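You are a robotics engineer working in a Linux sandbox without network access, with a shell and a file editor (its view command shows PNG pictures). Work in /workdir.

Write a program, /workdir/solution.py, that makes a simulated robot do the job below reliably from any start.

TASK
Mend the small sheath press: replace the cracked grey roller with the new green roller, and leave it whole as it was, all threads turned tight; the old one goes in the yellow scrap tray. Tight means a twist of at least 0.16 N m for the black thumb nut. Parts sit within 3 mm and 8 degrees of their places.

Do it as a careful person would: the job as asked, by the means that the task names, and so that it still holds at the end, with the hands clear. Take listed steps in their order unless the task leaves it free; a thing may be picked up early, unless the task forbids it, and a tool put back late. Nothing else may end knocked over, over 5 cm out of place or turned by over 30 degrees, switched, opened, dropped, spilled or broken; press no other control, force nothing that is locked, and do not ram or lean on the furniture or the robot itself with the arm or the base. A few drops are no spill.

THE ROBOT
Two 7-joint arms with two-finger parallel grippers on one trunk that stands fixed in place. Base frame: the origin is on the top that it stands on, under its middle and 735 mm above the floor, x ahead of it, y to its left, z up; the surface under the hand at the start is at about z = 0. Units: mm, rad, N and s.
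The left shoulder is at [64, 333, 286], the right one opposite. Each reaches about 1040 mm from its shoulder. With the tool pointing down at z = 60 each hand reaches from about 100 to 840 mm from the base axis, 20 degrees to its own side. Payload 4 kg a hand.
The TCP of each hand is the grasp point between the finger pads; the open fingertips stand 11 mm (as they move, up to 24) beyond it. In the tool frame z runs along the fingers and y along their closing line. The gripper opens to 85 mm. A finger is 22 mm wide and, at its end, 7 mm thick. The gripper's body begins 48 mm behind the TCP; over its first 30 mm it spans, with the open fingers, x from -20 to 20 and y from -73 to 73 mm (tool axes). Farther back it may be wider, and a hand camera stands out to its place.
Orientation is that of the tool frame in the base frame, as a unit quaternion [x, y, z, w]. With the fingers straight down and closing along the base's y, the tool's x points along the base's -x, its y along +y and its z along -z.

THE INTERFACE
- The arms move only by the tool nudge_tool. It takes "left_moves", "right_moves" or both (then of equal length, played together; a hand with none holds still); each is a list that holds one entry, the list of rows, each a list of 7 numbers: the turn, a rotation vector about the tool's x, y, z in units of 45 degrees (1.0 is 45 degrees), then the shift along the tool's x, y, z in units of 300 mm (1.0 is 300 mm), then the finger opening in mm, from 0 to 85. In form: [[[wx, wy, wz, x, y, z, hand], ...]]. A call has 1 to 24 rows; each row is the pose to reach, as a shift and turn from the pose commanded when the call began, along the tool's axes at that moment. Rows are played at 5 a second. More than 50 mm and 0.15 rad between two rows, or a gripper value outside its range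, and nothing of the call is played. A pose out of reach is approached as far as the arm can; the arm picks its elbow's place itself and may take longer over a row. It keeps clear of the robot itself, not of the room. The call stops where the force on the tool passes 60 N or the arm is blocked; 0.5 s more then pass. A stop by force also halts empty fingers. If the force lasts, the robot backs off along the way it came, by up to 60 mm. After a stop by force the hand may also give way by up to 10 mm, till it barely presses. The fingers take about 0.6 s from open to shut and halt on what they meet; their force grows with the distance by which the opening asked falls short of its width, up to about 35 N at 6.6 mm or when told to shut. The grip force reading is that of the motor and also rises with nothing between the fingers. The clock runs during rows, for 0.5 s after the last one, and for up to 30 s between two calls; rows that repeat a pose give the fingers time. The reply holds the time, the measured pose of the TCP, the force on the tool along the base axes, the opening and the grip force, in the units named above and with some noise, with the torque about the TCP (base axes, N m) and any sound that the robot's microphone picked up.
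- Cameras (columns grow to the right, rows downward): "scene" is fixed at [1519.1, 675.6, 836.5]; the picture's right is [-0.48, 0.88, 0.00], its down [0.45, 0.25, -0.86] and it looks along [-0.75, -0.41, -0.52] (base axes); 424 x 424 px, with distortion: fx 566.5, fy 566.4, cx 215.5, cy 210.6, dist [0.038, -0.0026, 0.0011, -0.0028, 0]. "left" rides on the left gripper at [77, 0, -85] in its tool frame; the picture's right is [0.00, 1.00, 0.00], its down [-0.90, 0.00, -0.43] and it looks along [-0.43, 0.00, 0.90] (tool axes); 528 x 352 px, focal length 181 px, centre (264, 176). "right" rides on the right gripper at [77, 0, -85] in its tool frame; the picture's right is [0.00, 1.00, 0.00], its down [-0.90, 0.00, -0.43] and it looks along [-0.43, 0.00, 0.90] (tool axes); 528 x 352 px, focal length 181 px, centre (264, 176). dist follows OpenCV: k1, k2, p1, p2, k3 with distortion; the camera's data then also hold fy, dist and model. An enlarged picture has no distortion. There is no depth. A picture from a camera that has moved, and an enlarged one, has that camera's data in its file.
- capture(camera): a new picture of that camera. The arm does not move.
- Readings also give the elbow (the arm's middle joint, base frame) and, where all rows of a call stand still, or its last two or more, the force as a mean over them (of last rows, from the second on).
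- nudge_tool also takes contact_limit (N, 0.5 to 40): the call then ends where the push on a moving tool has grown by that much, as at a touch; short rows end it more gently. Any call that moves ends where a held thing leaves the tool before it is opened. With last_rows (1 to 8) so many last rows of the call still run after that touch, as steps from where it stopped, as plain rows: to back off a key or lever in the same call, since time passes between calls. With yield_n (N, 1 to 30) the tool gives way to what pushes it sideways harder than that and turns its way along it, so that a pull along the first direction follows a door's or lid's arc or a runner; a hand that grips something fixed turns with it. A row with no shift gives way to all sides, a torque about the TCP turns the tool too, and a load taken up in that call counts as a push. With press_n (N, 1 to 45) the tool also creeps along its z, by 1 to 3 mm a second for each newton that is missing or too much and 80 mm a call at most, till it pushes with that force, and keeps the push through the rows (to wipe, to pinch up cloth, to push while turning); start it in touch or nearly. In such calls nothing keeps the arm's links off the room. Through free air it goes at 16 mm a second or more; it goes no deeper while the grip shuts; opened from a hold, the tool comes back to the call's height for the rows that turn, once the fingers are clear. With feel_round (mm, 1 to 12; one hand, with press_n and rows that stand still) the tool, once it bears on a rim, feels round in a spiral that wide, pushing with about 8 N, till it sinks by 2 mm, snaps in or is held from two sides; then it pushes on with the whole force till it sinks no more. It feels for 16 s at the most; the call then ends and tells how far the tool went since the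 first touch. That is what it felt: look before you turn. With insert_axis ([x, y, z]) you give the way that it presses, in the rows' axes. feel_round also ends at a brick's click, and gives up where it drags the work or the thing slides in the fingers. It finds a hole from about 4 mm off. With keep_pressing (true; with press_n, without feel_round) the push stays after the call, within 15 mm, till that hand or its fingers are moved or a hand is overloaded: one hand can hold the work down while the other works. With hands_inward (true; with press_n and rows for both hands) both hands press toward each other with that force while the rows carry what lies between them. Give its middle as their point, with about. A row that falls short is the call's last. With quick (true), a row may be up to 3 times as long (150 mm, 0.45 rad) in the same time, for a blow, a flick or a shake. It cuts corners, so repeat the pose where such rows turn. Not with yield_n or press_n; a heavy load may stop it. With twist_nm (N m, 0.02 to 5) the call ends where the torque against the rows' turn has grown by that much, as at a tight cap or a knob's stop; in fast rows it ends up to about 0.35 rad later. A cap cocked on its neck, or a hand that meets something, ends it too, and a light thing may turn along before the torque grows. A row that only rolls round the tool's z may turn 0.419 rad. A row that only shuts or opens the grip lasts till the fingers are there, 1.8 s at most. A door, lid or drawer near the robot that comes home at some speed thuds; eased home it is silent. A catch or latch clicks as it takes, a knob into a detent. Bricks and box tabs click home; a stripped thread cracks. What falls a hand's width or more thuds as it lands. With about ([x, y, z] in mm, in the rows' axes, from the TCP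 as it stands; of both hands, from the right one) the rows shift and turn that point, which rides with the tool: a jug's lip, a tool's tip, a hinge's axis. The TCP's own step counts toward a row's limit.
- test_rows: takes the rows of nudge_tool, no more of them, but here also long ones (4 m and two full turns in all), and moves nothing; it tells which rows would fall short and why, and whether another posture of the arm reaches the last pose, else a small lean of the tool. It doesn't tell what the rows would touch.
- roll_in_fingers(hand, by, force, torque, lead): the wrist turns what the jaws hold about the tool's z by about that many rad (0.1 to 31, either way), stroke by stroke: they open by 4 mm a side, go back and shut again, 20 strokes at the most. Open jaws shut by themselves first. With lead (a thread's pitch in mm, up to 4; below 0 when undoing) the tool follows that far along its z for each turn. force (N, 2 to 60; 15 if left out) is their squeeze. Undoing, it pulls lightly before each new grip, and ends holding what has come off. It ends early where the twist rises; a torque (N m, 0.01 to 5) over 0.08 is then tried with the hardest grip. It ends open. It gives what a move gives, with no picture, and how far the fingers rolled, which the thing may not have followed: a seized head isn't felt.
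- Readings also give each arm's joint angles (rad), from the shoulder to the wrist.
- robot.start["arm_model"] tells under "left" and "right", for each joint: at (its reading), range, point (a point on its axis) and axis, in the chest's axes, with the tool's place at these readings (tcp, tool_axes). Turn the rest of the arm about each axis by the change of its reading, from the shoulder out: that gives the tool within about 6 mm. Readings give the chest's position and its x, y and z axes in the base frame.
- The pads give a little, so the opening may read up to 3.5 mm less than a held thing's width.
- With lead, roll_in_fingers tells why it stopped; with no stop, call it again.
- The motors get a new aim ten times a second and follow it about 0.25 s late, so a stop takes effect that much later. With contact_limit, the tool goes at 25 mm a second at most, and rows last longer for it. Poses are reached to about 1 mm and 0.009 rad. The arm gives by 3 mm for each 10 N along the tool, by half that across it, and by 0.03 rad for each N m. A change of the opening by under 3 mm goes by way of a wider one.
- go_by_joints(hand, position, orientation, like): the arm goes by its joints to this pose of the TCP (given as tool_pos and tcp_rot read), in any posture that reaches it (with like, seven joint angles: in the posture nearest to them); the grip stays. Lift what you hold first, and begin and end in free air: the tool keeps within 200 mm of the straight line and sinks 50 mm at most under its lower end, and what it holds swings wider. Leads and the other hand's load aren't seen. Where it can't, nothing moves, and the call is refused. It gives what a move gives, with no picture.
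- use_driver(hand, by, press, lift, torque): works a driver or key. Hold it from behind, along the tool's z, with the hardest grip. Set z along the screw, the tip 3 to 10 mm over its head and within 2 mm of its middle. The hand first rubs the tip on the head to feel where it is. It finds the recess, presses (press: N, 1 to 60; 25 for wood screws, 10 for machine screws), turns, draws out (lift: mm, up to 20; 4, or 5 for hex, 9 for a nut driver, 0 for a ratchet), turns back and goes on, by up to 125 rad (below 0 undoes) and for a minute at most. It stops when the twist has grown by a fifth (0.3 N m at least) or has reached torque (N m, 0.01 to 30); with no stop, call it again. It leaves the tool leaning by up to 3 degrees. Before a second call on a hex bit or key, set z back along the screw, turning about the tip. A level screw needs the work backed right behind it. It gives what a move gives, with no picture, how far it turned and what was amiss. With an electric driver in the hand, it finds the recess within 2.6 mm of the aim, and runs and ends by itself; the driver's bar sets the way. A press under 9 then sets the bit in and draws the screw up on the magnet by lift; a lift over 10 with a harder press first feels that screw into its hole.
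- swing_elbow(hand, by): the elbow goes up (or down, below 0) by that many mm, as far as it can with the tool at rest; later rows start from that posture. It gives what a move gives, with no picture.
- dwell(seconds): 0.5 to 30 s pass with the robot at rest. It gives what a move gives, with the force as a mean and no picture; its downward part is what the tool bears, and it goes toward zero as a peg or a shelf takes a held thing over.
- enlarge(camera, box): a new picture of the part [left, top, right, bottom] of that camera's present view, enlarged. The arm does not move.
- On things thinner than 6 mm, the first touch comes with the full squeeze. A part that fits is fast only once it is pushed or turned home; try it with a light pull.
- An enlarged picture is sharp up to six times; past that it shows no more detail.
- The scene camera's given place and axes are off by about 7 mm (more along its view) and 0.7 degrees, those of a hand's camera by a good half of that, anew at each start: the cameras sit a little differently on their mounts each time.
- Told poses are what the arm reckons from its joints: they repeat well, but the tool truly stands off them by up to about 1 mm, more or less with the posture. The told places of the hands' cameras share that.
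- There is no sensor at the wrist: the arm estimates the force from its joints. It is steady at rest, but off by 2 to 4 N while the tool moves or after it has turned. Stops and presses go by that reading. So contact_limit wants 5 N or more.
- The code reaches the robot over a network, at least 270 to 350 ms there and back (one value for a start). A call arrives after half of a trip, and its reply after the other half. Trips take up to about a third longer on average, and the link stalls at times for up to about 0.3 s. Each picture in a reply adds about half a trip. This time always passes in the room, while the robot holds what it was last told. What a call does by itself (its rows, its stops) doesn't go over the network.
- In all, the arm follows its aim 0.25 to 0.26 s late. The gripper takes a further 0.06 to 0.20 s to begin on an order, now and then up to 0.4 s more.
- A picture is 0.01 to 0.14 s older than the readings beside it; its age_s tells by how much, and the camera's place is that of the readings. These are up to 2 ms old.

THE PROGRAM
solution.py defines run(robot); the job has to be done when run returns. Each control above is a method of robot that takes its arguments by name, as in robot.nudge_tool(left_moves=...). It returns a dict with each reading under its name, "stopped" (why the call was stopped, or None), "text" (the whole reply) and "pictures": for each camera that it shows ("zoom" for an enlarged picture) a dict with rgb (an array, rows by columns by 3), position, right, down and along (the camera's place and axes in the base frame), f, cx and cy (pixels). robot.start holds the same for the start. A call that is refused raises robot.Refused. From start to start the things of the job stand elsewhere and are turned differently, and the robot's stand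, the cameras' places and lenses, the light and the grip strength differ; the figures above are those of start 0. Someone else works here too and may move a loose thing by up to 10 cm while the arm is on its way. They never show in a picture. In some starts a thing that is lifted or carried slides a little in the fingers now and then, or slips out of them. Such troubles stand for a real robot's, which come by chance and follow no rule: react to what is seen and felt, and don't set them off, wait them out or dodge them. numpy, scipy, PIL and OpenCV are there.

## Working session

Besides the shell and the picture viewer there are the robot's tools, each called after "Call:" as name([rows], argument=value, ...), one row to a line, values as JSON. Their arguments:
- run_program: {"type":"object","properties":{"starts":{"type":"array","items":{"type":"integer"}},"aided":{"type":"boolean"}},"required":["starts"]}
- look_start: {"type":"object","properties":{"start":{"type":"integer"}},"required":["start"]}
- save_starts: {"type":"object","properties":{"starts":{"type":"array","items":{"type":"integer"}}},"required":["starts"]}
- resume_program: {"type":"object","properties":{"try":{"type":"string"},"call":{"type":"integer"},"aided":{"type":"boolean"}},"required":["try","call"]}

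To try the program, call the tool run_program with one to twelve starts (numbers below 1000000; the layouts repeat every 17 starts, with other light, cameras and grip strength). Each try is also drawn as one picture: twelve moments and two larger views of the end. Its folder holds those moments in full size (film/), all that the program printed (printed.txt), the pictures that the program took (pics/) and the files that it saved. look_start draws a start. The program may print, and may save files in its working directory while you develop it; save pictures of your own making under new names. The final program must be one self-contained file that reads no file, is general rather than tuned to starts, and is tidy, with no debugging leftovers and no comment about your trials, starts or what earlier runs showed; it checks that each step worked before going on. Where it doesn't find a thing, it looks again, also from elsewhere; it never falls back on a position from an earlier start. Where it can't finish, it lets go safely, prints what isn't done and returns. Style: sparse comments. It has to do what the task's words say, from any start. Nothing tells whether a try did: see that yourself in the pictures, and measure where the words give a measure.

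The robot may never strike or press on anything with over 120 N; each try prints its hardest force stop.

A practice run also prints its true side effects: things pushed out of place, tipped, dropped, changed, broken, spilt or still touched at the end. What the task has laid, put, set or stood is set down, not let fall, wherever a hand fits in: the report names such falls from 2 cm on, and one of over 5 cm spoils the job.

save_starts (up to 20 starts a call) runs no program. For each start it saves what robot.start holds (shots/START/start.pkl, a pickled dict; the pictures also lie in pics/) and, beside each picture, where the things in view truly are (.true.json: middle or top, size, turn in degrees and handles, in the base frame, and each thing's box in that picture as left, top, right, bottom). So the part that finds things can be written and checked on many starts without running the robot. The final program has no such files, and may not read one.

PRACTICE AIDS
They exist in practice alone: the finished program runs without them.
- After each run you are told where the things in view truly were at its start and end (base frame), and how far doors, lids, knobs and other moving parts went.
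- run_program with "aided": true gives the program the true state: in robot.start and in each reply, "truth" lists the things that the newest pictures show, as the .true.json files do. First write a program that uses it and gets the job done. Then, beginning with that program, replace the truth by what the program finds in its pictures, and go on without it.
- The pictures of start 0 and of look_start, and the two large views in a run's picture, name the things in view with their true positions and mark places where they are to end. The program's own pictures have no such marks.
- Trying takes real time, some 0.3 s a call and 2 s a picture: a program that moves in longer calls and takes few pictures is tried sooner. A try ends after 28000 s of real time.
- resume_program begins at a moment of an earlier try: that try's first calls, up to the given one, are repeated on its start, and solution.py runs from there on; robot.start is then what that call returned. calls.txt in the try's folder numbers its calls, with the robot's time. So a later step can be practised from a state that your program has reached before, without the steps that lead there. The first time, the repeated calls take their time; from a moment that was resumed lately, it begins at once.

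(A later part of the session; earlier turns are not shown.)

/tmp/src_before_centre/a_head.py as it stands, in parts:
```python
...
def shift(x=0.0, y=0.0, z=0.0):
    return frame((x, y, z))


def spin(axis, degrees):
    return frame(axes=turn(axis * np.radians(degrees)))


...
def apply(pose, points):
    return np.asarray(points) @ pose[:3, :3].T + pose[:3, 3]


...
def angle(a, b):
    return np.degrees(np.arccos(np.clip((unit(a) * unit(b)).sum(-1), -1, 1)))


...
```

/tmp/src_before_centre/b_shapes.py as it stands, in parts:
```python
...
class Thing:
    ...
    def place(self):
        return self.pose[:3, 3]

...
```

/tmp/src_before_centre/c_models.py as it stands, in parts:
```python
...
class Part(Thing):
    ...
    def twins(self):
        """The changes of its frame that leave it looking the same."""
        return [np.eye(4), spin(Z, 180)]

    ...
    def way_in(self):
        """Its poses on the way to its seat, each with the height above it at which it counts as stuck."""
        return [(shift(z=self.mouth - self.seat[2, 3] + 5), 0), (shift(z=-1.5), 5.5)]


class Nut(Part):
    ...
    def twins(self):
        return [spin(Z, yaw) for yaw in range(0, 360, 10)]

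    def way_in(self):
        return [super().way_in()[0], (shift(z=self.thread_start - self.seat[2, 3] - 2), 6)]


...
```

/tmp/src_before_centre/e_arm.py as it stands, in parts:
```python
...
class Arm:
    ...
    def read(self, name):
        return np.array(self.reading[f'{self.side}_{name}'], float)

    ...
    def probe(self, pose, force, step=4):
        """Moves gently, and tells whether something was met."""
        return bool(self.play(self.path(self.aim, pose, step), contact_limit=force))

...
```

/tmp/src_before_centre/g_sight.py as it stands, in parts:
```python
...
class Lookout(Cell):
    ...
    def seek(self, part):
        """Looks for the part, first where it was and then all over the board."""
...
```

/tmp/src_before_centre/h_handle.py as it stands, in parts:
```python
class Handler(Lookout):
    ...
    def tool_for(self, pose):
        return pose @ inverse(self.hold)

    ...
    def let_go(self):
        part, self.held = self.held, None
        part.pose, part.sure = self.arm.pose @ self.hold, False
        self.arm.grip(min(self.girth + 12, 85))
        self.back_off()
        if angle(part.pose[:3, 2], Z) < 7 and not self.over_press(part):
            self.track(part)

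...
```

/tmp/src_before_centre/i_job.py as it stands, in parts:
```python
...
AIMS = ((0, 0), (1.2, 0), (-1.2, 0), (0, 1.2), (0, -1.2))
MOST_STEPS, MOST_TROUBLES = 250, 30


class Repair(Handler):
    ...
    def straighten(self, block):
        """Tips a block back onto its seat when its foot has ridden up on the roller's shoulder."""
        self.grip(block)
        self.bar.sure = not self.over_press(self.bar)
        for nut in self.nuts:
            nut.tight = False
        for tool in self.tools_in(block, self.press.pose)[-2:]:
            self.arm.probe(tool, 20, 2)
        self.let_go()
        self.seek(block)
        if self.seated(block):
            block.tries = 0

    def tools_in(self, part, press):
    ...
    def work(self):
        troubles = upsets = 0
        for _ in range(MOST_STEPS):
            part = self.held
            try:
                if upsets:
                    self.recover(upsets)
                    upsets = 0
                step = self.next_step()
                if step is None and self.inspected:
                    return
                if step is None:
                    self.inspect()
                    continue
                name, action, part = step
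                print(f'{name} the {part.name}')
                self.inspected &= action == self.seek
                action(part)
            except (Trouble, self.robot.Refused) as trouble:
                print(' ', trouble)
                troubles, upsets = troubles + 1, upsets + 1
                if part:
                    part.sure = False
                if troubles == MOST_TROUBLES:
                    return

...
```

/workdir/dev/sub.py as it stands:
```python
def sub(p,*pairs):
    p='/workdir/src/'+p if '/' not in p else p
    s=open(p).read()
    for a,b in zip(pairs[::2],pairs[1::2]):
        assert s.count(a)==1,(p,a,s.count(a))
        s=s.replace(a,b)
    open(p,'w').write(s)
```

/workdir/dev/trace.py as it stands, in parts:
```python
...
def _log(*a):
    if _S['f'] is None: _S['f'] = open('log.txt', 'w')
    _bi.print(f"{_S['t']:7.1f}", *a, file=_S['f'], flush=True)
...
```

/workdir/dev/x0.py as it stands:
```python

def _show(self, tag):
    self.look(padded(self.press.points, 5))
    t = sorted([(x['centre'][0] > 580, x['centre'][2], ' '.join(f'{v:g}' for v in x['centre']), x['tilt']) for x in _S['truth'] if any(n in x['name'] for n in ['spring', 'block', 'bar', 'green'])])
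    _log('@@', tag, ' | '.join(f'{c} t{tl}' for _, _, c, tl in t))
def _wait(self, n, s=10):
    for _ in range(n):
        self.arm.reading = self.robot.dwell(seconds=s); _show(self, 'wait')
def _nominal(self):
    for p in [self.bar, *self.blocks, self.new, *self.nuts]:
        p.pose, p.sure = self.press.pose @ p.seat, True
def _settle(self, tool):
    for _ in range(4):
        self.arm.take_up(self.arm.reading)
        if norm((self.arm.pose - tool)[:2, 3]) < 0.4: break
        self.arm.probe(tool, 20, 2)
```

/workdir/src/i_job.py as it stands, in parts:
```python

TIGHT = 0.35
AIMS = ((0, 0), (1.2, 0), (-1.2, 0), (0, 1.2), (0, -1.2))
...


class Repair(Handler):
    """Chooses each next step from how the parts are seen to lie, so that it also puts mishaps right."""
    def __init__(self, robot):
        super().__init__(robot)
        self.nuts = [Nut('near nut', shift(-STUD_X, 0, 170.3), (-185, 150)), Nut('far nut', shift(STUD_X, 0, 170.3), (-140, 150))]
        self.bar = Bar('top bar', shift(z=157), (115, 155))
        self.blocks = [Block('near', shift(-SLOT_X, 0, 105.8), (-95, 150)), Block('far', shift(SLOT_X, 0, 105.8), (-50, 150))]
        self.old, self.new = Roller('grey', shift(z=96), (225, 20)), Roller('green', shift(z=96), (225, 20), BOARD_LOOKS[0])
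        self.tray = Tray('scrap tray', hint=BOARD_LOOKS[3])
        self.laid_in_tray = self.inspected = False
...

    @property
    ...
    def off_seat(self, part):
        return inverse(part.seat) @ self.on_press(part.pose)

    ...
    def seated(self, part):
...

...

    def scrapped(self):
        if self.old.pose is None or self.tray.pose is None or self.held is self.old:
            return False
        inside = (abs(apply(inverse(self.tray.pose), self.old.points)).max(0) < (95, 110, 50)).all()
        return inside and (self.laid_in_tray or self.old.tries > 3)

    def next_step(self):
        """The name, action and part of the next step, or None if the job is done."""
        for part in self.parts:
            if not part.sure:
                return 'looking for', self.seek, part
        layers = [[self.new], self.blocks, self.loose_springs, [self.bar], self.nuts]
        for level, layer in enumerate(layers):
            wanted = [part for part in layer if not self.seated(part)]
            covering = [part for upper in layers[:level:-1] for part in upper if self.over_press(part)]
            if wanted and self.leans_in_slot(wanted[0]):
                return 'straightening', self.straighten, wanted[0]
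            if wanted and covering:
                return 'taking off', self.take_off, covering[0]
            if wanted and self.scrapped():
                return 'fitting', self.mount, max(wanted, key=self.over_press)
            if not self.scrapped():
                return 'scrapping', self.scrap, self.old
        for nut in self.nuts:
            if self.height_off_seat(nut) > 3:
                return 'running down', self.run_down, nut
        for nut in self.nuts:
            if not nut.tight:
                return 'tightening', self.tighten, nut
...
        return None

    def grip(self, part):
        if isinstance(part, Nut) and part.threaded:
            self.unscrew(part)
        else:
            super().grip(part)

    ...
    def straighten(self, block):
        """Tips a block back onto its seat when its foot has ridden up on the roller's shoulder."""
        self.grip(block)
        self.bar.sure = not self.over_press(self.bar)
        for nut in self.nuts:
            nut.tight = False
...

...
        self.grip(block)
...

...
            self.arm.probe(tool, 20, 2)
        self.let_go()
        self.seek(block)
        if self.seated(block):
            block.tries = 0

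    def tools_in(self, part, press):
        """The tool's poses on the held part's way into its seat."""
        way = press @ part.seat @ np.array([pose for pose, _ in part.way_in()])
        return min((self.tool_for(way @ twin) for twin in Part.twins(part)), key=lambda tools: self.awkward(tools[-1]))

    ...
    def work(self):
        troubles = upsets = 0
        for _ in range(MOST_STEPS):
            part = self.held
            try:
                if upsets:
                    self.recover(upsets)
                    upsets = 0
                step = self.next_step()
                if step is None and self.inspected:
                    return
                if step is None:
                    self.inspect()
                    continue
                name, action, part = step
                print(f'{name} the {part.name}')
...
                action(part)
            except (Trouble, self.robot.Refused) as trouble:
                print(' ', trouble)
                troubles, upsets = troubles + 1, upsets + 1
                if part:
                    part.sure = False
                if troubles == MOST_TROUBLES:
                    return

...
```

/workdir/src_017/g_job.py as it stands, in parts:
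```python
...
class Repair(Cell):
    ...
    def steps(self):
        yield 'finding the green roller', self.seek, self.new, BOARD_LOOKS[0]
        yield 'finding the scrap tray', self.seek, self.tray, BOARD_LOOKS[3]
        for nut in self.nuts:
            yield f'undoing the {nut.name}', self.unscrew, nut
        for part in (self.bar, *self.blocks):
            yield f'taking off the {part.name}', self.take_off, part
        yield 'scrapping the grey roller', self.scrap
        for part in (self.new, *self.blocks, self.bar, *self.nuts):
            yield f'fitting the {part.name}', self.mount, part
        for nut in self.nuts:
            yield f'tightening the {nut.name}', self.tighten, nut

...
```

```bash
cd /workdir; cp -r src /tmp/src_before_centre; python3 - <<'E'
exec(open('dev/sub.py').read())
sub('i_job.py',
"TIGHT = 0.3\n", "TIGHT = 0.35\n",
"MOST_STEPS, MOST_TROUBLES = 250, 30\n", "MOST_STEPS, MOST_TROUBLES, MOST_CENTRINGS = 250, 30, 8\n",
"        self.laid_in_tray = self.inspected = False\n", "        self.laid_in_tray = self.inspected = False\n        self.centrings = 0\n",
"    def scrapped(self):\n", '''    def sag(self, block):
        """How far the block's spring stands to one side of its place."""
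        return apply(self.off_seat(block), block.spring_seat[:3, 3])[1]

    def scrapped(self):
''',
'''                return 'tightening', self.tighten, nut
        return None
''', '''                return 'tightening', self.tighten, nut
        block = max(self.blocks, key=lambda block: abs(self.sag(block)))
        if self.inspected and abs(self.sag(block)) > 1.5 and self.centrings < MOST_CENTRINGS:
            return 'centring', self.centre, block
        return None
''',
'''        for tool in self.tools_in(block, self.press.pose)[-2:]:
            self.arm.probe(tool, 20, 2)
        self.let_go()
        self.seek(block)
        if self.seated(block):
            block.tries = 0
''', '''        self.guide(block, [pose for pose, _ in block.way_in()[-2:]])

    def centre(self, block):
        """Pushes a block a little past upright when the tightening has left its spring leaning."""
        self.centrings += 1
        sag = self.sag(block)
        self.bar.pose = self.press.pose @ self.bar.seat
        self.grip(block)
        for other in self.blocks:
            other.sure = False
        self.guide(block, [shift(y=-0.7 * sag) @ spin(X, 0.5 * sag)])

    def guide(self, block, poses):
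        """Leads the gripped block in its slot through poses that are given from its seat."""
        ways = [self.tool_for(self.press.pose @ block.seat @ np.array(poses) @ twin) for twin in block.twins()]
        for tool in min(ways, key=lambda tools: angle(tools[-1, :3, 1], self.arm.aim[:3, 1])):
            self.arm.probe(tool, 20, 2)
        self.let_go()
        self.seek(block)
        if self.seated(block):
            block.tries = 0
''',
"self.inspected &= action == self.seek", "self.inspected &= action in (self.seek, self.centre)")
E
ls runs | tail -12; ls runs/022_start16* | tail -5; tail -c 600 dev/resume.py; cat build.sh
```

```text
022_start16
022_start2
022_start4
022_start8
023_start16
024_start16
025_start16
026_start16
027_start16
028_start16
029_start16
030_start16
v0569.pkl
v0571.pkl
v0573.pkl
v0575.pkl
v0577.pkl
f.press=Thing(PRESS,np.array(_D['press']))
    self.facing=(self.press.pose@DOWN)[:3,:3]
    for b,bare in zip(self.blocks,_D['bare']):
        if bare: b.shapes=Block.bare
    for n,a,b in zip(self.nuts,_D['threaded'],_D['tight']): n.threaded,n.tight=a,b
    self.laid_in_tray=_D['laid']
    for p in self.parts:
        p.hint=_D['hints'][p.name]
        if _D['parts'].get(p.name) is not None: p.pose=np.array(_D['parts'][p.name]); p.sure=True
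        if p.name==_D['held']: self.held,self.hold,self.girth=p,np.array(_D['hold']),self.arm.width; self.arm.opening=0
    pass
Repair.get_ready=_ready
#!/bin/sh
cd /workdir
cat src/[a-z]_*.py > final.py
if [ "$1" = final ]; then cp final.py solution.py; else cat final.py dev/trace.py $1 > solution.py; fi
python3 dev/lint.py; python3 -c "import ast;ast.parse(open('solution.py').read())" && wc -l final.py
```

```bash
cd /workdir; python3 - <<'E'
exec(open('dev/sub.py').read())
sub('i_job.py', '''        for other in self.blocks:
            other.sure = False
        self.guide''', '''        for part in (self.bar, *self.blocks):
            part.sure = False
        self.guide''')
E
cat dev/trace.py | head -70; cat dev/resume.py dev/x0.py > dev/x.py; cat >> dev/x.py <<'E'
_ns = Repair.next_step
def _next(self):
    step = _ns(self)
    if all(p.sure for p in self.parts):
        _log('@@ sags', [round(self.sag(b), 2) for b in self.blocks])
    return step
Repair.next_step = _next
E
./build.sh dev/x.py
```

```text
# ---- development tracing ----
import pickle as _pk, time as _time, builtins as _bi
np.set_printoptions(precision=1, suppress=True, linewidth=250)
_S = dict(t=0, n=0, truth=[], job=None, f=None, cr=[])
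def _log(*a):
    if _S['f'] is None: _S['f'] = open('log.txt', 'w')
    _bi.print(f"{_S['t']:7.1f}", *a, file=_S['f'], flush=True)
def print(*a):
    _log('##', *a)
    if str(a[0]).startswith((' ', 'Not', 'The')) : _bi.print(int(_S['t']), *[str(x)[:70] for x in a])
def _e(P):
    if P is None: return None
    import warnings; warnings.simplefilter('ignore')
    return np.r_[P[:3, 3], Rotation.from_matrix(P[:3, :3]).as_euler('ZYX', degrees=True)]
def _truth(part):
    key = {'Nut': 'nut', 'Bar': 'bar', 'Block': 'block', 'Spring': 'spring', 'Tray': 'tray'}.get(type(part).__name__) or part.name
    c = [t for t in _S['truth'] if key in t['name'] and 'centre' in t and 'goal' not in t['name']]
    if not c or part.pose is None: return ''
    mid = apply(part.pose, [0, 0, {'block': 21.2, 'tray': 15}.get(key, 0)])
    t = min(c, key=lambda t: norm(t['centre'] - mid))
    return f"true {t['centre']} {t['yaw']} tilt {t['tilt']} ({angle(part.pose[:3, 2], Z):.0f}) err {mid - t['centre']}"
class _Robot:
    def __init__(s, r): s.r = r; s.start = r.start; s.Refused = r.Refused; s.k = 0
    def __getattr__(s, name):
        def call(**kw):
            r = getattr(s.r, name)(**kw); s.k += 1
            if 'pictures' in r and r['pictures']:
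                _S['truth'] = r.get('truth') or []
                job = _S['job']; pic = dict(list(r['pictures'].values())[0])
                pic['rgb'] = cv2.imencode('.png', pic['rgb'])[1]
                _S['n'] = s.k
                _pk.dump(dict(pic=pic, w=job.arm.width, truth=_S['truth'], mount=View.mount, white=View.white, press=job.press and job.press.pose,
                              parts={p.name: p.pose for p in job.parts}, held=job.held and job.held.name, hold=job.hold,
                              threaded=[n.threaded for n in job.nuts], tight=[n.tight for n in job.nuts], laid=job.laid_in_tray,
                              bare=[b.shapes is Block.bare for b in job.blocks], hints={p.name: p.hint for p in job.parts}), open(f'v{s.k:04d}.pkl', 'wb'))
            elif 'clock' in r:
                _S['t'] = r['clock']
                R = Rotation.from_quat(r['left_tcp_rot']).as_matrix()
                extra = [l[:260] for l in r['text'].split('\n') if not l.startswith(('right_', 'left_', 'chest', 'clock', 'left joint', 'right joint', 'stopped in', 'left joints'))]
                opts = {k: v for k, v in kw.items() if 'moves' not in k and k not in ('hand', 'like', 'position', 'orientation')}
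                rows = kw.get('left_moves', [[]])[0]
                _log(f'  {s.k}', name[:5], len(rows), opts or '', _e(frame(r['left_tool_pos'], R @ DOWN[:3, :3])), 'F', r['left_ft_force'], 'w', r['left_grip_width'], 'q', np.array(r['left_joint angles'])[[0, 2, 4, 5, 6]],
                     ('CONTACT' if "row's line" in (r['stopped'] or '') else (r['stopped'] or '')[:300]), *extra)
            return r
        return call
def _wrap(cls, name, after):
    f = getattr(cls, name)
    def g(self, *a, **k):
        t = _time.process_time()
        out = f(self, *a, **k)
        after(self, a, out, _time.process_time() - t)
        return out
    setattr(cls, name, g)
def _surveyed(s, a, o, t):
    cr, _S['cr'] = _S['cr'], []
    _log('survey', _S['n'], a[0].name, o, sorted(set(cr))[::-1][:3], 'bare' * (a[0].shapes is Block.bare), _e(a[0].pose), _truth(a[0]), round(t, 1))
_wrap(View, 'refine', lambda s, a, o, t: _S.update(m=round(o[0], 2)))
_wrap(Lookout, 'credit', lambda s, a, o, t: _S['cr'].append(round(float(o), 2)))
_wrap(Lookout, 'survey', _surveyed)
_wrap(Lookout, 'track', lambda s, a, o, t: _log('track', _S['n'], a[0].name, _S.get('m'), _e(a[0].pose), _truth(a[0])))
_wrap(Handler, 'measure_hold', lambda s, a, o, t: _log('hold', _S['n'], s.held.name, _S.get('m'), _e(DOWN @ s.hold), _truth(s.held)))
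_wrap(Lookout, 'scan', lambda s, a, o, t: _log('scan', a[0].name, o, round(t, 1)))
_wrap(Handler, 'plan_grasp', lambda s, a, o, t: _log('plan', _e(o[0])[3:], _e(o[1] @ DOWN), o[2:], round(t, 1)))
_wrap(Lookout, 'find_press', lambda s, a, o, t: _log('find_press', o, _S.get('m'), s.press and _e(s.press.pose), round(t, 1)))
_wrap(Lookout, 'measure_press', lambda s, a, o, t: _log('press', _e(s.press.pose), 'mount', _e(View.mount), View.white))
_wrap(Handler, 'free_spot', lambda s, a, o, t: _log('spot', _e(s.on_press(o)), round(t, 1)))
_wrap(Lookout, 'sight_press', lambda s, a, o, t: _log('seat', _S['n'], s.on_press(o)[:3, 3]))
_init = Cell.__init__
1664 final.py
```

Call:
resume_program(try="022_start16", call=578, aided=true)

```text
start 16: the program ran to its end; ended at 2055 s after 112 calls; force stops 0; side effects: none; picture: runs/031_start16/film.png
truly, at the start (base frame, mm): green roller middle [909.0, 139.0, 32.0], turned 110.0 degrees; brass bearing block middle [658.0, 179.0, 139.0], turned 180.0 degrees; red rubber spring middle [658.0, 179.0, 154.0], turned -180.0 degrees; brass bearing block middle [502.0, 179.0, 138.0], turned -180.0 degrees; red rubber spring middle [502.0, 179.0, 153.0], turned -180.0 degrees; top bar middle [580.0, 179.0, 168.0], turned 180.0 degrees; black thumb nut middle [695.0, 179.0, 182.0], turned -180.0 degrees; black thumb nut middle [465.0, 179.0, 182.0], turned -180.0 degrees; cracked grey roller middle [580.0, 178.0, 108.0], turned 180.0 degrees; mangle scrap top [265.0, 169.0, 16.0], turned 180.0 degrees; sheath press leaflet middle [671.0, -117.0, 133.0], turned 170.0 degrees; small sheath press crank middle [567.0, 178.0, 66.0], turned to 12.6 degrees (shut 0.0, open 360.0); small sheath press middle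 [580.0, 191.0, 98.0], turned -180.0 degrees
truly, at the end (base frame, mm): green roller middle [580.0, 179.0, 108.0], turned -180.0 degrees; brass bearing block middle [658.0, 178.0, 138.0], turned 180.0 degrees; red rubber spring middle [658.0, 177.0, 153.0], turned -162.0 degrees; brass bearing block middle [502.0, 178.0, 138.0], turned -180.0 degrees; red rubber spring middle [502.0, 177.0, 153.0], turned -154.0 degrees; top bar middle [580.0, 178.0, 168.0], turned -180.0 degrees; black thumb nut middle [695.0, 178.0, 182.0], turned 142.0 degrees; black thumb nut middle [465.0, 178.0, 182.0], turned 41.0 degrees; cracked grey roller middle [265.0, 162.0, 36.0], turned -90.0 degrees; mangle scrap top [265.0, 168.0, 16.0], turned 180.0 degrees; small sheath press crank middle [567.0, 180.0, 67.0], turned to 306.8 degrees (shut 0.0, open 360.0); small sheath press middle [580.0, 191.0, 98.0], turned 180.0 degrees; repair work board middle [565.0, 211.0, 17.0], turned 180.0 degrees; sheath press leaflet middle [671.0, -117.0, 133.0], turned 170.0 degrees
truly, parts that move: small sheath press crank turns from 0 (shut) to 360 (open) degrees: 12.6 at the start, 12.6 to 319.3 on the way, 306.8 at the end
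2054 The press is mended.
```

```bash
cd /workdir; grep -a -E '##|@@|survey' runs/031_start16/log.txt | cut -c1-220
```

```text
    0.0 @@ sags [np.float64(-2.14), np.float64(-2.18)]
    0.0 ## looking for the near nut
 1783.3 survey 4 near nut True [0.85, 0.39]  [464.6 178.1 182.7  56.9   0.2   0. ] true [465.0, 178.0, 182.0] 41.0 tilt 0 (0) err [-0.4  0.1  0.7] 1.2
 1783.3 ## looking for the far nut
 1792.0 survey 8 far nut True [0.84, 0.3, 0.28]  [ 694.6  178.1  182.6 -102.4   -0.4   -0. ] true [695.0, 178.0, 182.0] 142.0 tilt 0 (0) err [-0.4  0.1  0.6] 1.1
 1792.0 ## looking for the top bar
 1800.6 survey 12 top bar True [0.73, 0.72, 0.69]  [579.4 177.9 168.8  -0.1   0.2   2.1] true [580.0, 178.0, 168.0] -180.0 tilt 4 (2) err [-0.6 -0.1  0.8] 7.9
 1800.6 ## looking for the near block
 1822.3 survey 18 near block True [0.83]  [502.3 178.6 117.8  -0.4  -0.    3.7] true [503.0, 177.0, 138.0] 180.0 tilt 4 (4) err [-0.7  0.2  1. ] 1.2
 1822.3 ## looking for the far block
 1837.5 survey 24 far block True [0.9]  [657.6 178.2 117.8  -0.8   0.4   3.5] true [658.0, 177.0, 138.0] -180.0 tilt 4 (4) err [-0.3 -0.1  1. ] 1.3
 1837.5 ## looking for the green roller
 1847.7 survey 29 green roller True [0.81, 0.8]  [580.  178.8 107.7   0.    0.1   0.1] true [580.0, 179.0, 108.0] 180.0 tilt 5 (0) err [-0.  -0.2 -0.3] 2.4
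 1847.7 ## looking for the scrap tray
 1857.7 survey 33 scrap tray True [0.69, 0.58, 0.56]  [264.  168.9  12.3  -0.1   0.    0.2] true [265.0, 168.0, 27.0] 180.0 tilt 0 (0) err [-1.   0.9  0.3] 10.5
 1857.7 ## looking for the grey roller
 1876.7 survey 38 grey roller True [0.85]  [264.6 161.9  36.2  90.    0.2   0.1] true [265.0, 162.0, 36.0] -90.0 tilt 6 (0) err [-0.4 -0.1  0.2] 2.5
 1876.7 @@ sags [np.float64(-2.13), np.float64(-2.18)]
 1876.7 ## centring the far block
 1905.8 survey 52 far block True [0.84]  [657.2 178.6 117.9  -0.3   0.4   3.9] true [658.0, 177.0, 138.0] -180.0 tilt 4 (4) err [-0.6  0.1  1. ] 1.0
 1905.8 ## looking for the top bar
 1914.3 survey 56 top bar True [0.72, 0.71, 0.7]  [579.7 177.7 168.7  -0.1   0.1   2.7] true [580.0, 178.0, 168.0] 180.0 tilt 4 (3) err [-0.3 -0.3  0.7] 7.6
 1914.3 ## looking for the near block
 1938.6 survey 63 near block True [0.8, 0.79]  [501.8 178.3 117.8   0.2  -0.2   2.8] true [502.0, 177.0, 138.0] 180.0 tilt 4 (3) err [-0.2  0.2  1. ] 1.2
 1938.6 @@ sags [np.float64(-1.84), np.float64(-2.05)]
 1938.6 ## centring the far block
 1967.5 survey 77 far block True [0.89, 0.88, 0.65]  [657.5 178.7 117.7  -0.2   0.2   3.1] true [658.0, 178.0, 138.0] 180.0 tilt 3 (3) err [-0.5 -0.4  0.9] 0.9
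 1967.5 ## looking for the top bar
 1975.8 survey 81 top bar True [0.73, 0.71, 0.68]  [580.  177.7 167.9  -0.2   0.2   1.8] true [580.0, 178.0, 168.0] 180.0 tilt 3 (2) err [ 0.  -0.3 -0.1] 7.0
 1975.8 ## looking for the near block
 1996.8 survey 87 near block True [0.82]  [502.2 178.6 117.8   0.3  -0.3   4.1] true [503.0, 177.0, 138.0] 180.0 tilt 3 (4) err [-0.9  0.1  1. ] 0.8
 1996.8 @@ sags [np.float64(-2.32), np.float64(-1.42)]
 1996.8 ## centring the near block
 2022.9 survey 101 near block True [0.85, 0.71]  [501.7 178.6 118.   -0.1  -0.    2.1] true [502.0, 178.0, 138.0] -180.0 tilt 2 (2) err [-0.3 -0.2  1.2] 1.0
 2022.9 ## looking for the top bar
 2031.3 survey 105 top bar True [0.73, 0.7, 0.67]  [579.9 177.6 169.   -0.1   0.3   0.5] true [580.0, 178.0, 168.0] -180.0 tilt 2 (1) err [-0.1 -0.4  1. ] 7.0
 2031.3 ## looking for the far block
 2052.3 survey 111 far block True [0.88]  [657.3 178.2 118.   -0.3  -0.1   2.3] true [658.0, 178.0, 138.0] 180.0 tilt 2 (2) err [-0.7 -0.7  1.2] 0.9
 2052.3 @@ sags [np.float64(-1.09), np.float64(-1.43)]
 2054.6 ## The press is mended.
```

```bash
cd /workdir; W=200 ./lg 031_start16 1876 1900; W=200 ./lg 031_start16 1938 1960;  W=200 ./lg 031_start16 1996 2016
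```

```text
 1876.7 37 nudge 12 [265.4 221.9 213.7 89.8 0.3 0.2] F [-0.7, -0.8, -1.2] w 84.7 
 1876.7 survey 38 grey roller True [0.85] [264.6 161.9 36.2 90. 0.2 0.1] true [265.0, 162.0, 36.0] -90.0 tilt 6 (0) err [-0.4 -0.1 0.2] 2.5
 1876.7 @@ sags [np.float64(-2.13), np.float64(-2.18)]
 1876.7 ## centring the far block
 1876.7 plan [0. 0. 0.] [0. 0. 38.2 0. 0. -0.] (np.float64(31.8), 16) 0.0
 1882.8 39 nudge 12 [657.9 175.2 215.7 -1.1 -0. -0.1] F [-2.7, 0.1, 0.5] w 47.6 
 1882.8 track 40 far block None [657.6 178.2 117.8 -0.8 0.4 3.5] true [658.0, 177.0, 138.0] -180.0 tilt 4 (4) err [-0.3 -0.1 1.]
 1884.7 41 nudge 1 [657.6 175.9 190. -0.8 0.2 0.1] F [-0.8, -0.6, -0.1] w 47.6 
 1887.4 42 nudge 9 {'cl': 10} [657.9 175.8 156. -0.8 0.2 -0.] F [1.0, -0.1, 1.4] w 47.6 
 1889.3 43 nudge 1 [658.1 177. 156.3 -0.7 0.1 0.2] F [0.2, 3.4, 2.2] w 32.5 
 1890.6 44 nudge 2 {'cl': 20} [657.8 178.3 156.5 -0.5 0.1 -0.9] F [1.9, -0.3, 0.8] w 32.5 
 1892.2 45 nudge 1 [657.5 178.4 156.3 -0.3 0.1 -0.8] F [0.5, 0.3, -1.4] w 44.4 
 1894.3 46 nudge 6 {'cl': 15} [657.9 179.8 180.9 -0.3 0.1 -0.9] F [1.6, -0.5, 0.5] w 44.4 
 1895.3 47 nudge 1 [657.3 180.5 215.4 -0.3 0.1 -0.9] F [-0.2, -1.0, -0.1] w 44.4 
 1898.7 48 nudge 12 [657.8 116.9 268.9 -90.1 0.2 0.2] F [0.5, -1.3, -1.4] w 84.7 
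 1938.6 62 nudge 2 [502.6 237.2 269.5 89.9 -0.1 0.1] F [-0.3, -1.2, 0.9] w 84.7 
 1938.6 survey 63 near block True [0.8, 0.79] [501.8 178.3 117.8 0.2 -0.2 2.8] true [502.0, 177.0, 138.0] 180.0 tilt 4 (3) err [-0.2 0.2 1.] 1.2
 1938.6 @@ sags [np.float64(-1.84), np.float64(-2.05)]
 1938.6 ## centring the far block
 1938.6 plan [0. 0. 0.] [0. 0. 38.2 0. 0. -0.] (np.float64(31.8), 16) 0.0
 1943.6 64 nudge 12 [657.2 177.3 215.7 -0.3 0.2 -0.2] F [0.2, -0.2, -1.3] w 47.6 
 1943.6 track 65 far block None [657.2 178.6 117.9 -0.3 0.4 3.9] true [658.0, 177.0, 138.0] -180.0 tilt 4 (4) err [-0.6 0.1 1.]
 1945.2 66 nudge 1 [657.4 177.1 191.7 -0.2 0.1 -0.2] F [0.2, 0.5, 1.3] w 47.6 
 1947.9 67 nudge 9 {'cl': 10} [657.4 177. 154.9 -0.2 0.2 -0.2] F [-0.5, -1.5, 0.6] w 47.6 
 1950.4 68 nudge 1 [657.6 177.4 155.1 -0.6 0. -0.] F [0.4, -2.1, 0.0] w 31.9 
 1951.7 69 nudge 2 {'cl': 20} [657.3 178.6 155.2 -0.2 -0.1 -0.8] F [1.4, -2.1, 0.4] w 31.9 
 1953.9 70 nudge 1 [657.4 180.6 155. -0.2 -0. -0.8] F [0.7, -0.5, 0.4] w 44.4 
 1955.7 71 nudge 5 {'cl': 15} [657.2 180.1 180.4 -0.2 -0.1 -0.8] F [-0.2, 1.5, -1.9] w 44.4 
 1956.9 72 nudge 1 [657.5 181.1 215.9 -0.2 -0.1 -0.8] F [-0.3, 0.6, 1.2] w 44.4 
 1996.8 86 nudge 2 [501.8 237.4 268.9 90. 0. 0.] F [-2.0, 0.0, -0.6] w 84.7 
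 1996.8 survey 87 near block True [0.82] [502.2 178.6 117.8 0.3 -0.3 4.1] true [503.0, 177.0, 138.0] 180.0 tilt 3 (4) err [-0.9 0.1 1.] 0.8
 1996.8 @@ sags [np.float64(-2.32), np.float64(-1.42)]
 1996.8 ## centring the near block
 1996.8 plan [0. 0. 0.] [0. 0. 38.2 0. 0. -0.] (np.float64(31.8), 16) 0.0
 2001.2 88 nudge 12 [502.1 177.6 215.5 0.2 0.1 0.1] F [-1.7, 0.9, -0.3] w 48.1 
 2001.2 track 89 near block None [502.2 178.6 117.8 0.3 -0.3 4.1] true [503.0, 177.0, 138.0] 180.0 tilt 3 (4) err [-0.9 0.1 1.]
 2002.9 90 nudge 1 [502. 177.5 190.8 0.3 0.1 0.1] F [-0.8, 1.4, 0.0] w 48.1 
 2005.5 91 nudge 9 {'cl': 10} [501.6 177.4 155.3 0.3 0.1 0.1] F [0.3, -1.4, -1.3] w 48.1 
 2006.8 92 nudge 1 [501.7 177.3 155.7 0.3 -0. 0.1] F [0.6, -0.5, -0.8] w 31.9 
 2008.0 93 nudge 2 {'cl': 20} [501.3 179.3 155.1 -0.3 0.2 -1.3] F [-0.1, -2.6, -0.2] w 31.9 
 2009.3 94 nudge 1 [501.7 180.8 155.4 -0.3 -0. -0.9] F [-0.4, 0.2, -0.7] w 44.4 
 2011.4 95 nudge 6 {'cl': 15} [501.6 181.3 180.5 -0.3 -0.1 -0.9] F [1.3, 0.6, 0.9] w 44.4 
 2012.5 96 nudge 1 [501.4 181.7 215.9 -0.3 -0.1 -0.9] F [2.6, 1.5, 0.8] w 44.4 
 2015.8 97 nudge 12 [500.8 238.9 268.5 89.8 0.1 0.1] F [0.7, 0.6, 2.7] w 85.3 
```

```bash
cd /workdir; python3 - <<'E'
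exec(open('dev/sub.py').read())
sub('i_job.py', "[shift(y=-0.7 * sag) @ spin(X, 0.5 * sag)]", "[shift(y=-sag) @ spin(X, 0.7 * sag)] * 2")
E
./build.sh dev/x.py
```

```text
1664 final.py
```

Call:
resume_program(try="022_start16", call=578, aided=true)

```text
start 16: the program ran to its end; ended at 1931 s after 65 calls; force stops 0; side effects: none; picture: runs/032_start16/film.png
truly, at the start (base frame, mm): green roller middle [909.0, 139.0, 32.0], turned 110.0 degrees; brass bearing block middle [658.0, 179.0, 139.0], turned 180.0 degrees; red rubber spring middle [658.0, 179.0, 154.0], turned -180.0 degrees; brass bearing block middle [502.0, 179.0, 138.0], turned -180.0 degrees; red rubber spring middle [502.0, 179.0, 153.0], turned -180.0 degrees; top bar middle [580.0, 179.0, 168.0], turned 180.0 degrees; black thumb nut middle [695.0, 179.0, 182.0], turned -180.0 degrees; black thumb nut middle [465.0, 179.0, 182.0], turned -180.0 degrees; cracked grey roller middle [580.0, 178.0, 108.0], turned 180.0 degrees; mangle scrap top [265.0, 169.0, 16.0], turned 180.0 degrees; sheath press leaflet middle [671.0, -117.0, 133.0], turned 170.0 degrees; small sheath press crank middle [567.0, 178.0, 66.0], turned to 12.6 degrees (shut 0.0, open 360.0); small sheath press middle [580.0, 191.0, 98.0], turned -180.0 degrees
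truly, at the end (base frame, mm): green roller middle [580.0, 178.0, 108.0], turned 180.0 degrees; brass bearing block middle [658.0, 179.0, 138.0], turned -180.0 degrees; red rubber spring middle [658.0, 179.0, 153.0], turned -167.0 degrees; brass bearing block middle [502.0, 178.0, 138.0], turned 180.0 degrees; red rubber spring middle [502.0, 178.0, 154.0], turned -154.0 degrees; top bar middle [579.0, 179.0, 168.0], turned 180.0 degrees; black thumb nut middle [695.0, 178.0, 182.0], turned 142.0 degrees; black thumb nut middle [465.0, 178.0, 182.0], turned 41.0 degrees; cracked grey roller middle [265.0, 162.0, 36.0], turned -90.0 degrees; mangle scrap top [265.0, 168.0, 16.0], turned 180.0 degrees; small sheath press crank middle [567.0, 180.0, 67.0], turned to 321.1 degrees (shut 0.0, open 360.0); small sheath press middle [580.0, 191.0, 98.0], turned -180.0 degrees; repair work board middle [565.0, 211.0, 17.0], turned 180.0 degrees; yellow scrap tray middle [265.0, 168.0, 27.0], turned 180.0 degrees; sheath press leaflet middle [671.0, -117.0, 133.0], turned 170.0 degrees
truly, parts that move: small sheath press crank turns from 0 (shut) to 360 (open) degrees: 12.6 at the start, 12.6 to 321.1 on the way, 321.1 at the end
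1930 The press is mended.
```

```bash
cd /workdir; grep -a -E '## cen|@@|survey.*block|cl.: 20' runs/032_start16/log.txt | cut -c1-220
```

```text
    0.0 @@ sags [np.float64(-2.14), np.float64(-2.18)]
 1820.8 survey 18 near block True [0.83]  [502.1 178.3 117.9  -0.3   0.3   2.7] true [503.0, 177.0, 138.0] 180.0 tilt 4 (3) err [-0.8  0.3  1.1] 0.9
 1835.9 survey 24 far block True [0.86, 0.85, 0.84]  [657.8 179.6 117.9  -0.8  -0.1   5.7] true [658.0, 177.0, 138.0] -180.0 tilt 4 (6) err [-0.3  0.5  0.9] 0.8
 1871.1 @@ sags [np.float64(-1.74), np.float64(-2.18)]
 1871.1 ## centring the far block
 1900.6 survey 53 far block True [0.87, 0.86, 0.82]  [657.6 178.6 118.1   0.    0.3  -0.9] true [658.0, 179.0, 138.0] -180.0 tilt 2 (1) err [-0.3 -0.1  1.3] 1.0
 1928.6 survey 64 near block True [0.85, 0.76]  [502.2 177.7 118.1   0.3   0.4  -0.8] true [502.0, 178.0, 138.0] 180.0 tilt 1 (1) err [ 0.3 -0.   1.3] 0.9
 1928.6 @@ sags [np.float64(-0.12), np.float64(0.97)]
```

```bash
cd /workdir; for s in 16 8; do echo == $s; t=$(grep -a '## fitting the green' runs/022_start$s/log.txt | head -1 | awk '{print $1}'); t1=$(grep -a '## fitting the near block\|## fitting the far block' runs/022_start$s/log.txt | head -1 | awk '{print $1}'); W=170 ./lg 022_start$s $t $t1 | grep -a -v "nudge . *[0-9]* \[" | head -60; done
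```

```text
== 16
 671.7 track 157 grey roller 0.8 [264.8 161.7 37.2 89.9 -0.5 0.2] true [265.0, 162.0, 36.0] -90.0 tilt 6 (1) err [-0.2 -0.3 1.2]
 671.7 ## fitting the green roller
 671.7 plan [180. 0. 21.] [-7. 0. 12.1 0. -30. -0.] (np.int64(40), 16) 0.1
 680.4 track 160 green roller 0.85 [908.9 138.5 31.7 110.4 -0.3 0.] true [909.0, 139.0, 32.0] 110.0 tilt 0 (0) err [-0.1 -0.5 -0.3]
 684.9 162 nudge 9 {'cl': 10} [902.8 144.6 44.9 -81.3 -27.8 23.8] F [-1.6, 1.2, 2.8] w 56.0 
 689.3 164 nudge 8 {'cl': 12} [902.7 143.9 77.9 -81.5 -27.7 23.6] F [1.4, 1.2, -2.7] w 40.0 
 689.3 hold 166 green roller 0.93 [-1.9 -0. -14.9 -0. 29.4 -0.] true [910.0, 140.0, 64.0] 110.0 tilt 0 (21) err [-0.6 -0. 0.5]
 695.4 hold 169 green roller 0.87 [-2. 0.1 -15. -0. 29.3 -0.] true [581.0, 178.0, 156.0] -180.0 tilt 21 (0) err [-0.9 0.4 -0.1]
 695.4 seat 170 [0.5 0.3 0.]
 705.4 175 nudge 13 {'cl': 9} [574.8 178. 126.7 0.2 -29.3 -0.2] F [0.4, -0.1, -1.9] w 40.0 CONTACT
 707.0 176 nudge 3 {'cl': 9} [574.7 178. 126.4 0.2 -29.5 -0.3] F [-0.5, -0.2, -0.4] w 40.0 CONTACT
 709.7 177 nudge 9 {'cl': 12} [574.8 178.5 169.4 0.2 -29.4 -0.2] F [-0.6, -1.2, -2.2] w 40.0 
 710.8 hold 180 green roller 0.89 [-4.5 0. -18.6 -0.1 28.8 -0.1] true [580.0, 178.0, 151.0] -180.0 tilt 19 (1) err [-0.7 -0.1 0.1]
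 710.8 seat 181 [0.6 0.3 0.]
 719.9 186 nudge 13 {'cl': 9} [575.7 178. 140.5 0.2 -29.5 -0.4] F [-1.0, -0.5, -1.6] w 40.0 CONTACT
 721.4 187 nudge 6 {'cl': 9} [575.8 177.9 140.6 0.1 -29.7 -0.] F [-0.8, 0.6, -2.7] w 40.0 CONTACT
 723.6 188 nudge 7 {'cl': 12} [576.6 178.5 174.7 0.1 -29. -0.] F [-0.4, 0.7, -2.0] w 40.0 
 725.1 hold 191 green roller 0.87 [-4.6 -0. -18.8 -0. 16.4 -0.] true [580.0, 179.0, 156.0] -180.0 tilt 22 (13) err [-0.6 -0.1 0.1]
 725.1 seat 192 [0.5 0.1 0.]
 735.3 197 nudge 13 {'cl': 9} [578.8 178.4 127.5 -0.4 -16.7 0.2] F [-2.7, 0.4, 0.8] w 40.0 
 739.7 199 nudge 6 {'cl': 15} [571.8 177.8 150.2 -0.4 -16.8 0.2] F [-2.2, -0.2, -0.5] w 52.5 
 740.8 ## looking for the green roller
 746.4 survey 204 green roller True [0.84] [579.1 178.3 107.7 -0.4 0.1 0.1] true [580.0, 179.0, 108.0] 180.0 tilt 19 (0) err [-0.9 -0.7 -0.3] 2.0
 746.4 ## fitting the near block
 746.4 plan [0. 0. 0.] [0. 0. 38.2 0. 0. -0.] (np.float64(31.8), 16) 0.0
== 8
 684.0 track 158 grey roller 0.81 [264.6 161.7 36.7 90.1 -0.3 -0.] true [265.0, 162.0, 36.0] -90.0 tilt 10 (0) err [-0.4 -0.3 0.7]
 684.0 ## fitting the green roller
 684.0 plan [0. 0. -6.] [-22. 0. 12.1 0. -30. -0.] (np.int64(40), 8) 0.1
 689.8 track 160 green roller 0.85 [900.4 226.5 31.6 36.6 0.3 0.] true [900.0, 227.0, 32.0] -143.0 tilt 0 (0) err [0.4 -0.5 -0.4]
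 694.4 162 nudge 9 {'cl': 10} [882.5 214.1 43.7 40. -29.7 -6.6] F [1.2, -2.3, 0.6] w 48.1 
 698.8 164 nudge 8 {'cl': 12} [876.8 214.4 78. 40. -29.6 -6.6] F [0.1, 2.0, -5.0] w 40.0 
 698.8 hold 166 green roller 0.9 [12.8 0. -20.9 0. 29.3 0.] true [895.0, 227.0, 67.0] -143.0 tilt 0 (6) err [0.1 -0.7 -0.8]
 705.3 hold 169 green roller 0.89 [12.9 -0. -20.6 0.2 29.3 0.1] true [580.0, 177.0, 156.0] -180.0 tilt 6 (0) err [0.1 0.2 -0.2]
 705.3 seat 170 [0.4 0.4 0.1]
 714.2 175 nudge 13 {'cl': 9} [559.9 178. 144.6 -0.1 -29.5 0.] F [0.5, 1.1, -5.5] w 40.0 CONTACT
 716.2 176 nudge 10 {'cl': 9} [559.1 178.3 139.3 0.1 -29.9 -0.4] F [2.0, -0.9, -2.3] w 40.0 CONTACT
 718.0 177 nudge 8 {'cl': 9} [559.2 178.2 139.3 0.1 -29.7 -0.3] F [-1.9, -0.5, -0.4] w 40.0 CONTACT
 720.0 178 nudge 6 {'cl': 12} [559.2 177.9 167.5 0. -29.2 -0.1] F [1.5, 1.5, -5.5] w 40.0 
 721.6 hold 181 green roller 0.88 [13.1 -0. -20. 0.1 22. 0.1] true [580.0, 178.0, 156.0] -180.0 tilt 9 (7) err [0.3 -0.3 0.1]
 721.6 seat 182 [0.6 0.4 0.1]
 730.1 187 nudge 13 {'cl': 9} [562. 177.9 150. 0.1 -22.7 0.1] F [-2.2, -1.6, -0.1] w 40.0 CONTACT
 733.0 188 nudge 11 {'cl': 9} [562.4 178.4 133.5 -0.4 -22.8 0.3] F [-2.5, -1.0, -2.6] w 40.0 CONTACT
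 734.4 189 nudge 5 {'cl': 9} [562.3 177.9 133.4 0.1 -23. -0.] F [-1.1, -0.2, 0.3] w 40.0 CONTACT
 737.0 190 nudge 8 {'cl': 12} [562.3 178. 168.8 0.1 -22. 0.1] F [1.4, -0.9, -4.7] w 40.0 
 738.5 hold 193 green roller 0.84 [13.7 -0. -18.1 0.2 9.9 0.1] true [580.0, 178.0, 158.0] -180.0 tilt 13 (12) err [0.2 -0.6 -0.5]
 738.5 seat 194 [0.4 0.2 0.1]
 748.6 199 nudge 13 {'cl': 9} [562.7 177.9 123.2 -0.3 -10.3 -0.2] F [-2.9, 1.1, 1.7] w 40.0 
 752.3 201 nudge 6 {'cl': 15} [558.2 177.6 146.4 -0.2 -10. -0.4] F [-0.8, -2.3, 0.0] w 52.0 
 753.5 ## looking for the green roller
 759.2 survey 206 green roller True [0.87] [579.4 177.4 107.8 0. -0.2 -0.1] true [579.0, 178.0, 108.0] -180.0 tilt 6 (0) err [0.4 -0.6 -0.2] 1.9
 759.2 ## fitting the near block
 759.2 plan [0. 0. 0.] [0. 0. 38.2 0. 0. -0.] (np.float64(31.8), 16) 0.0
```

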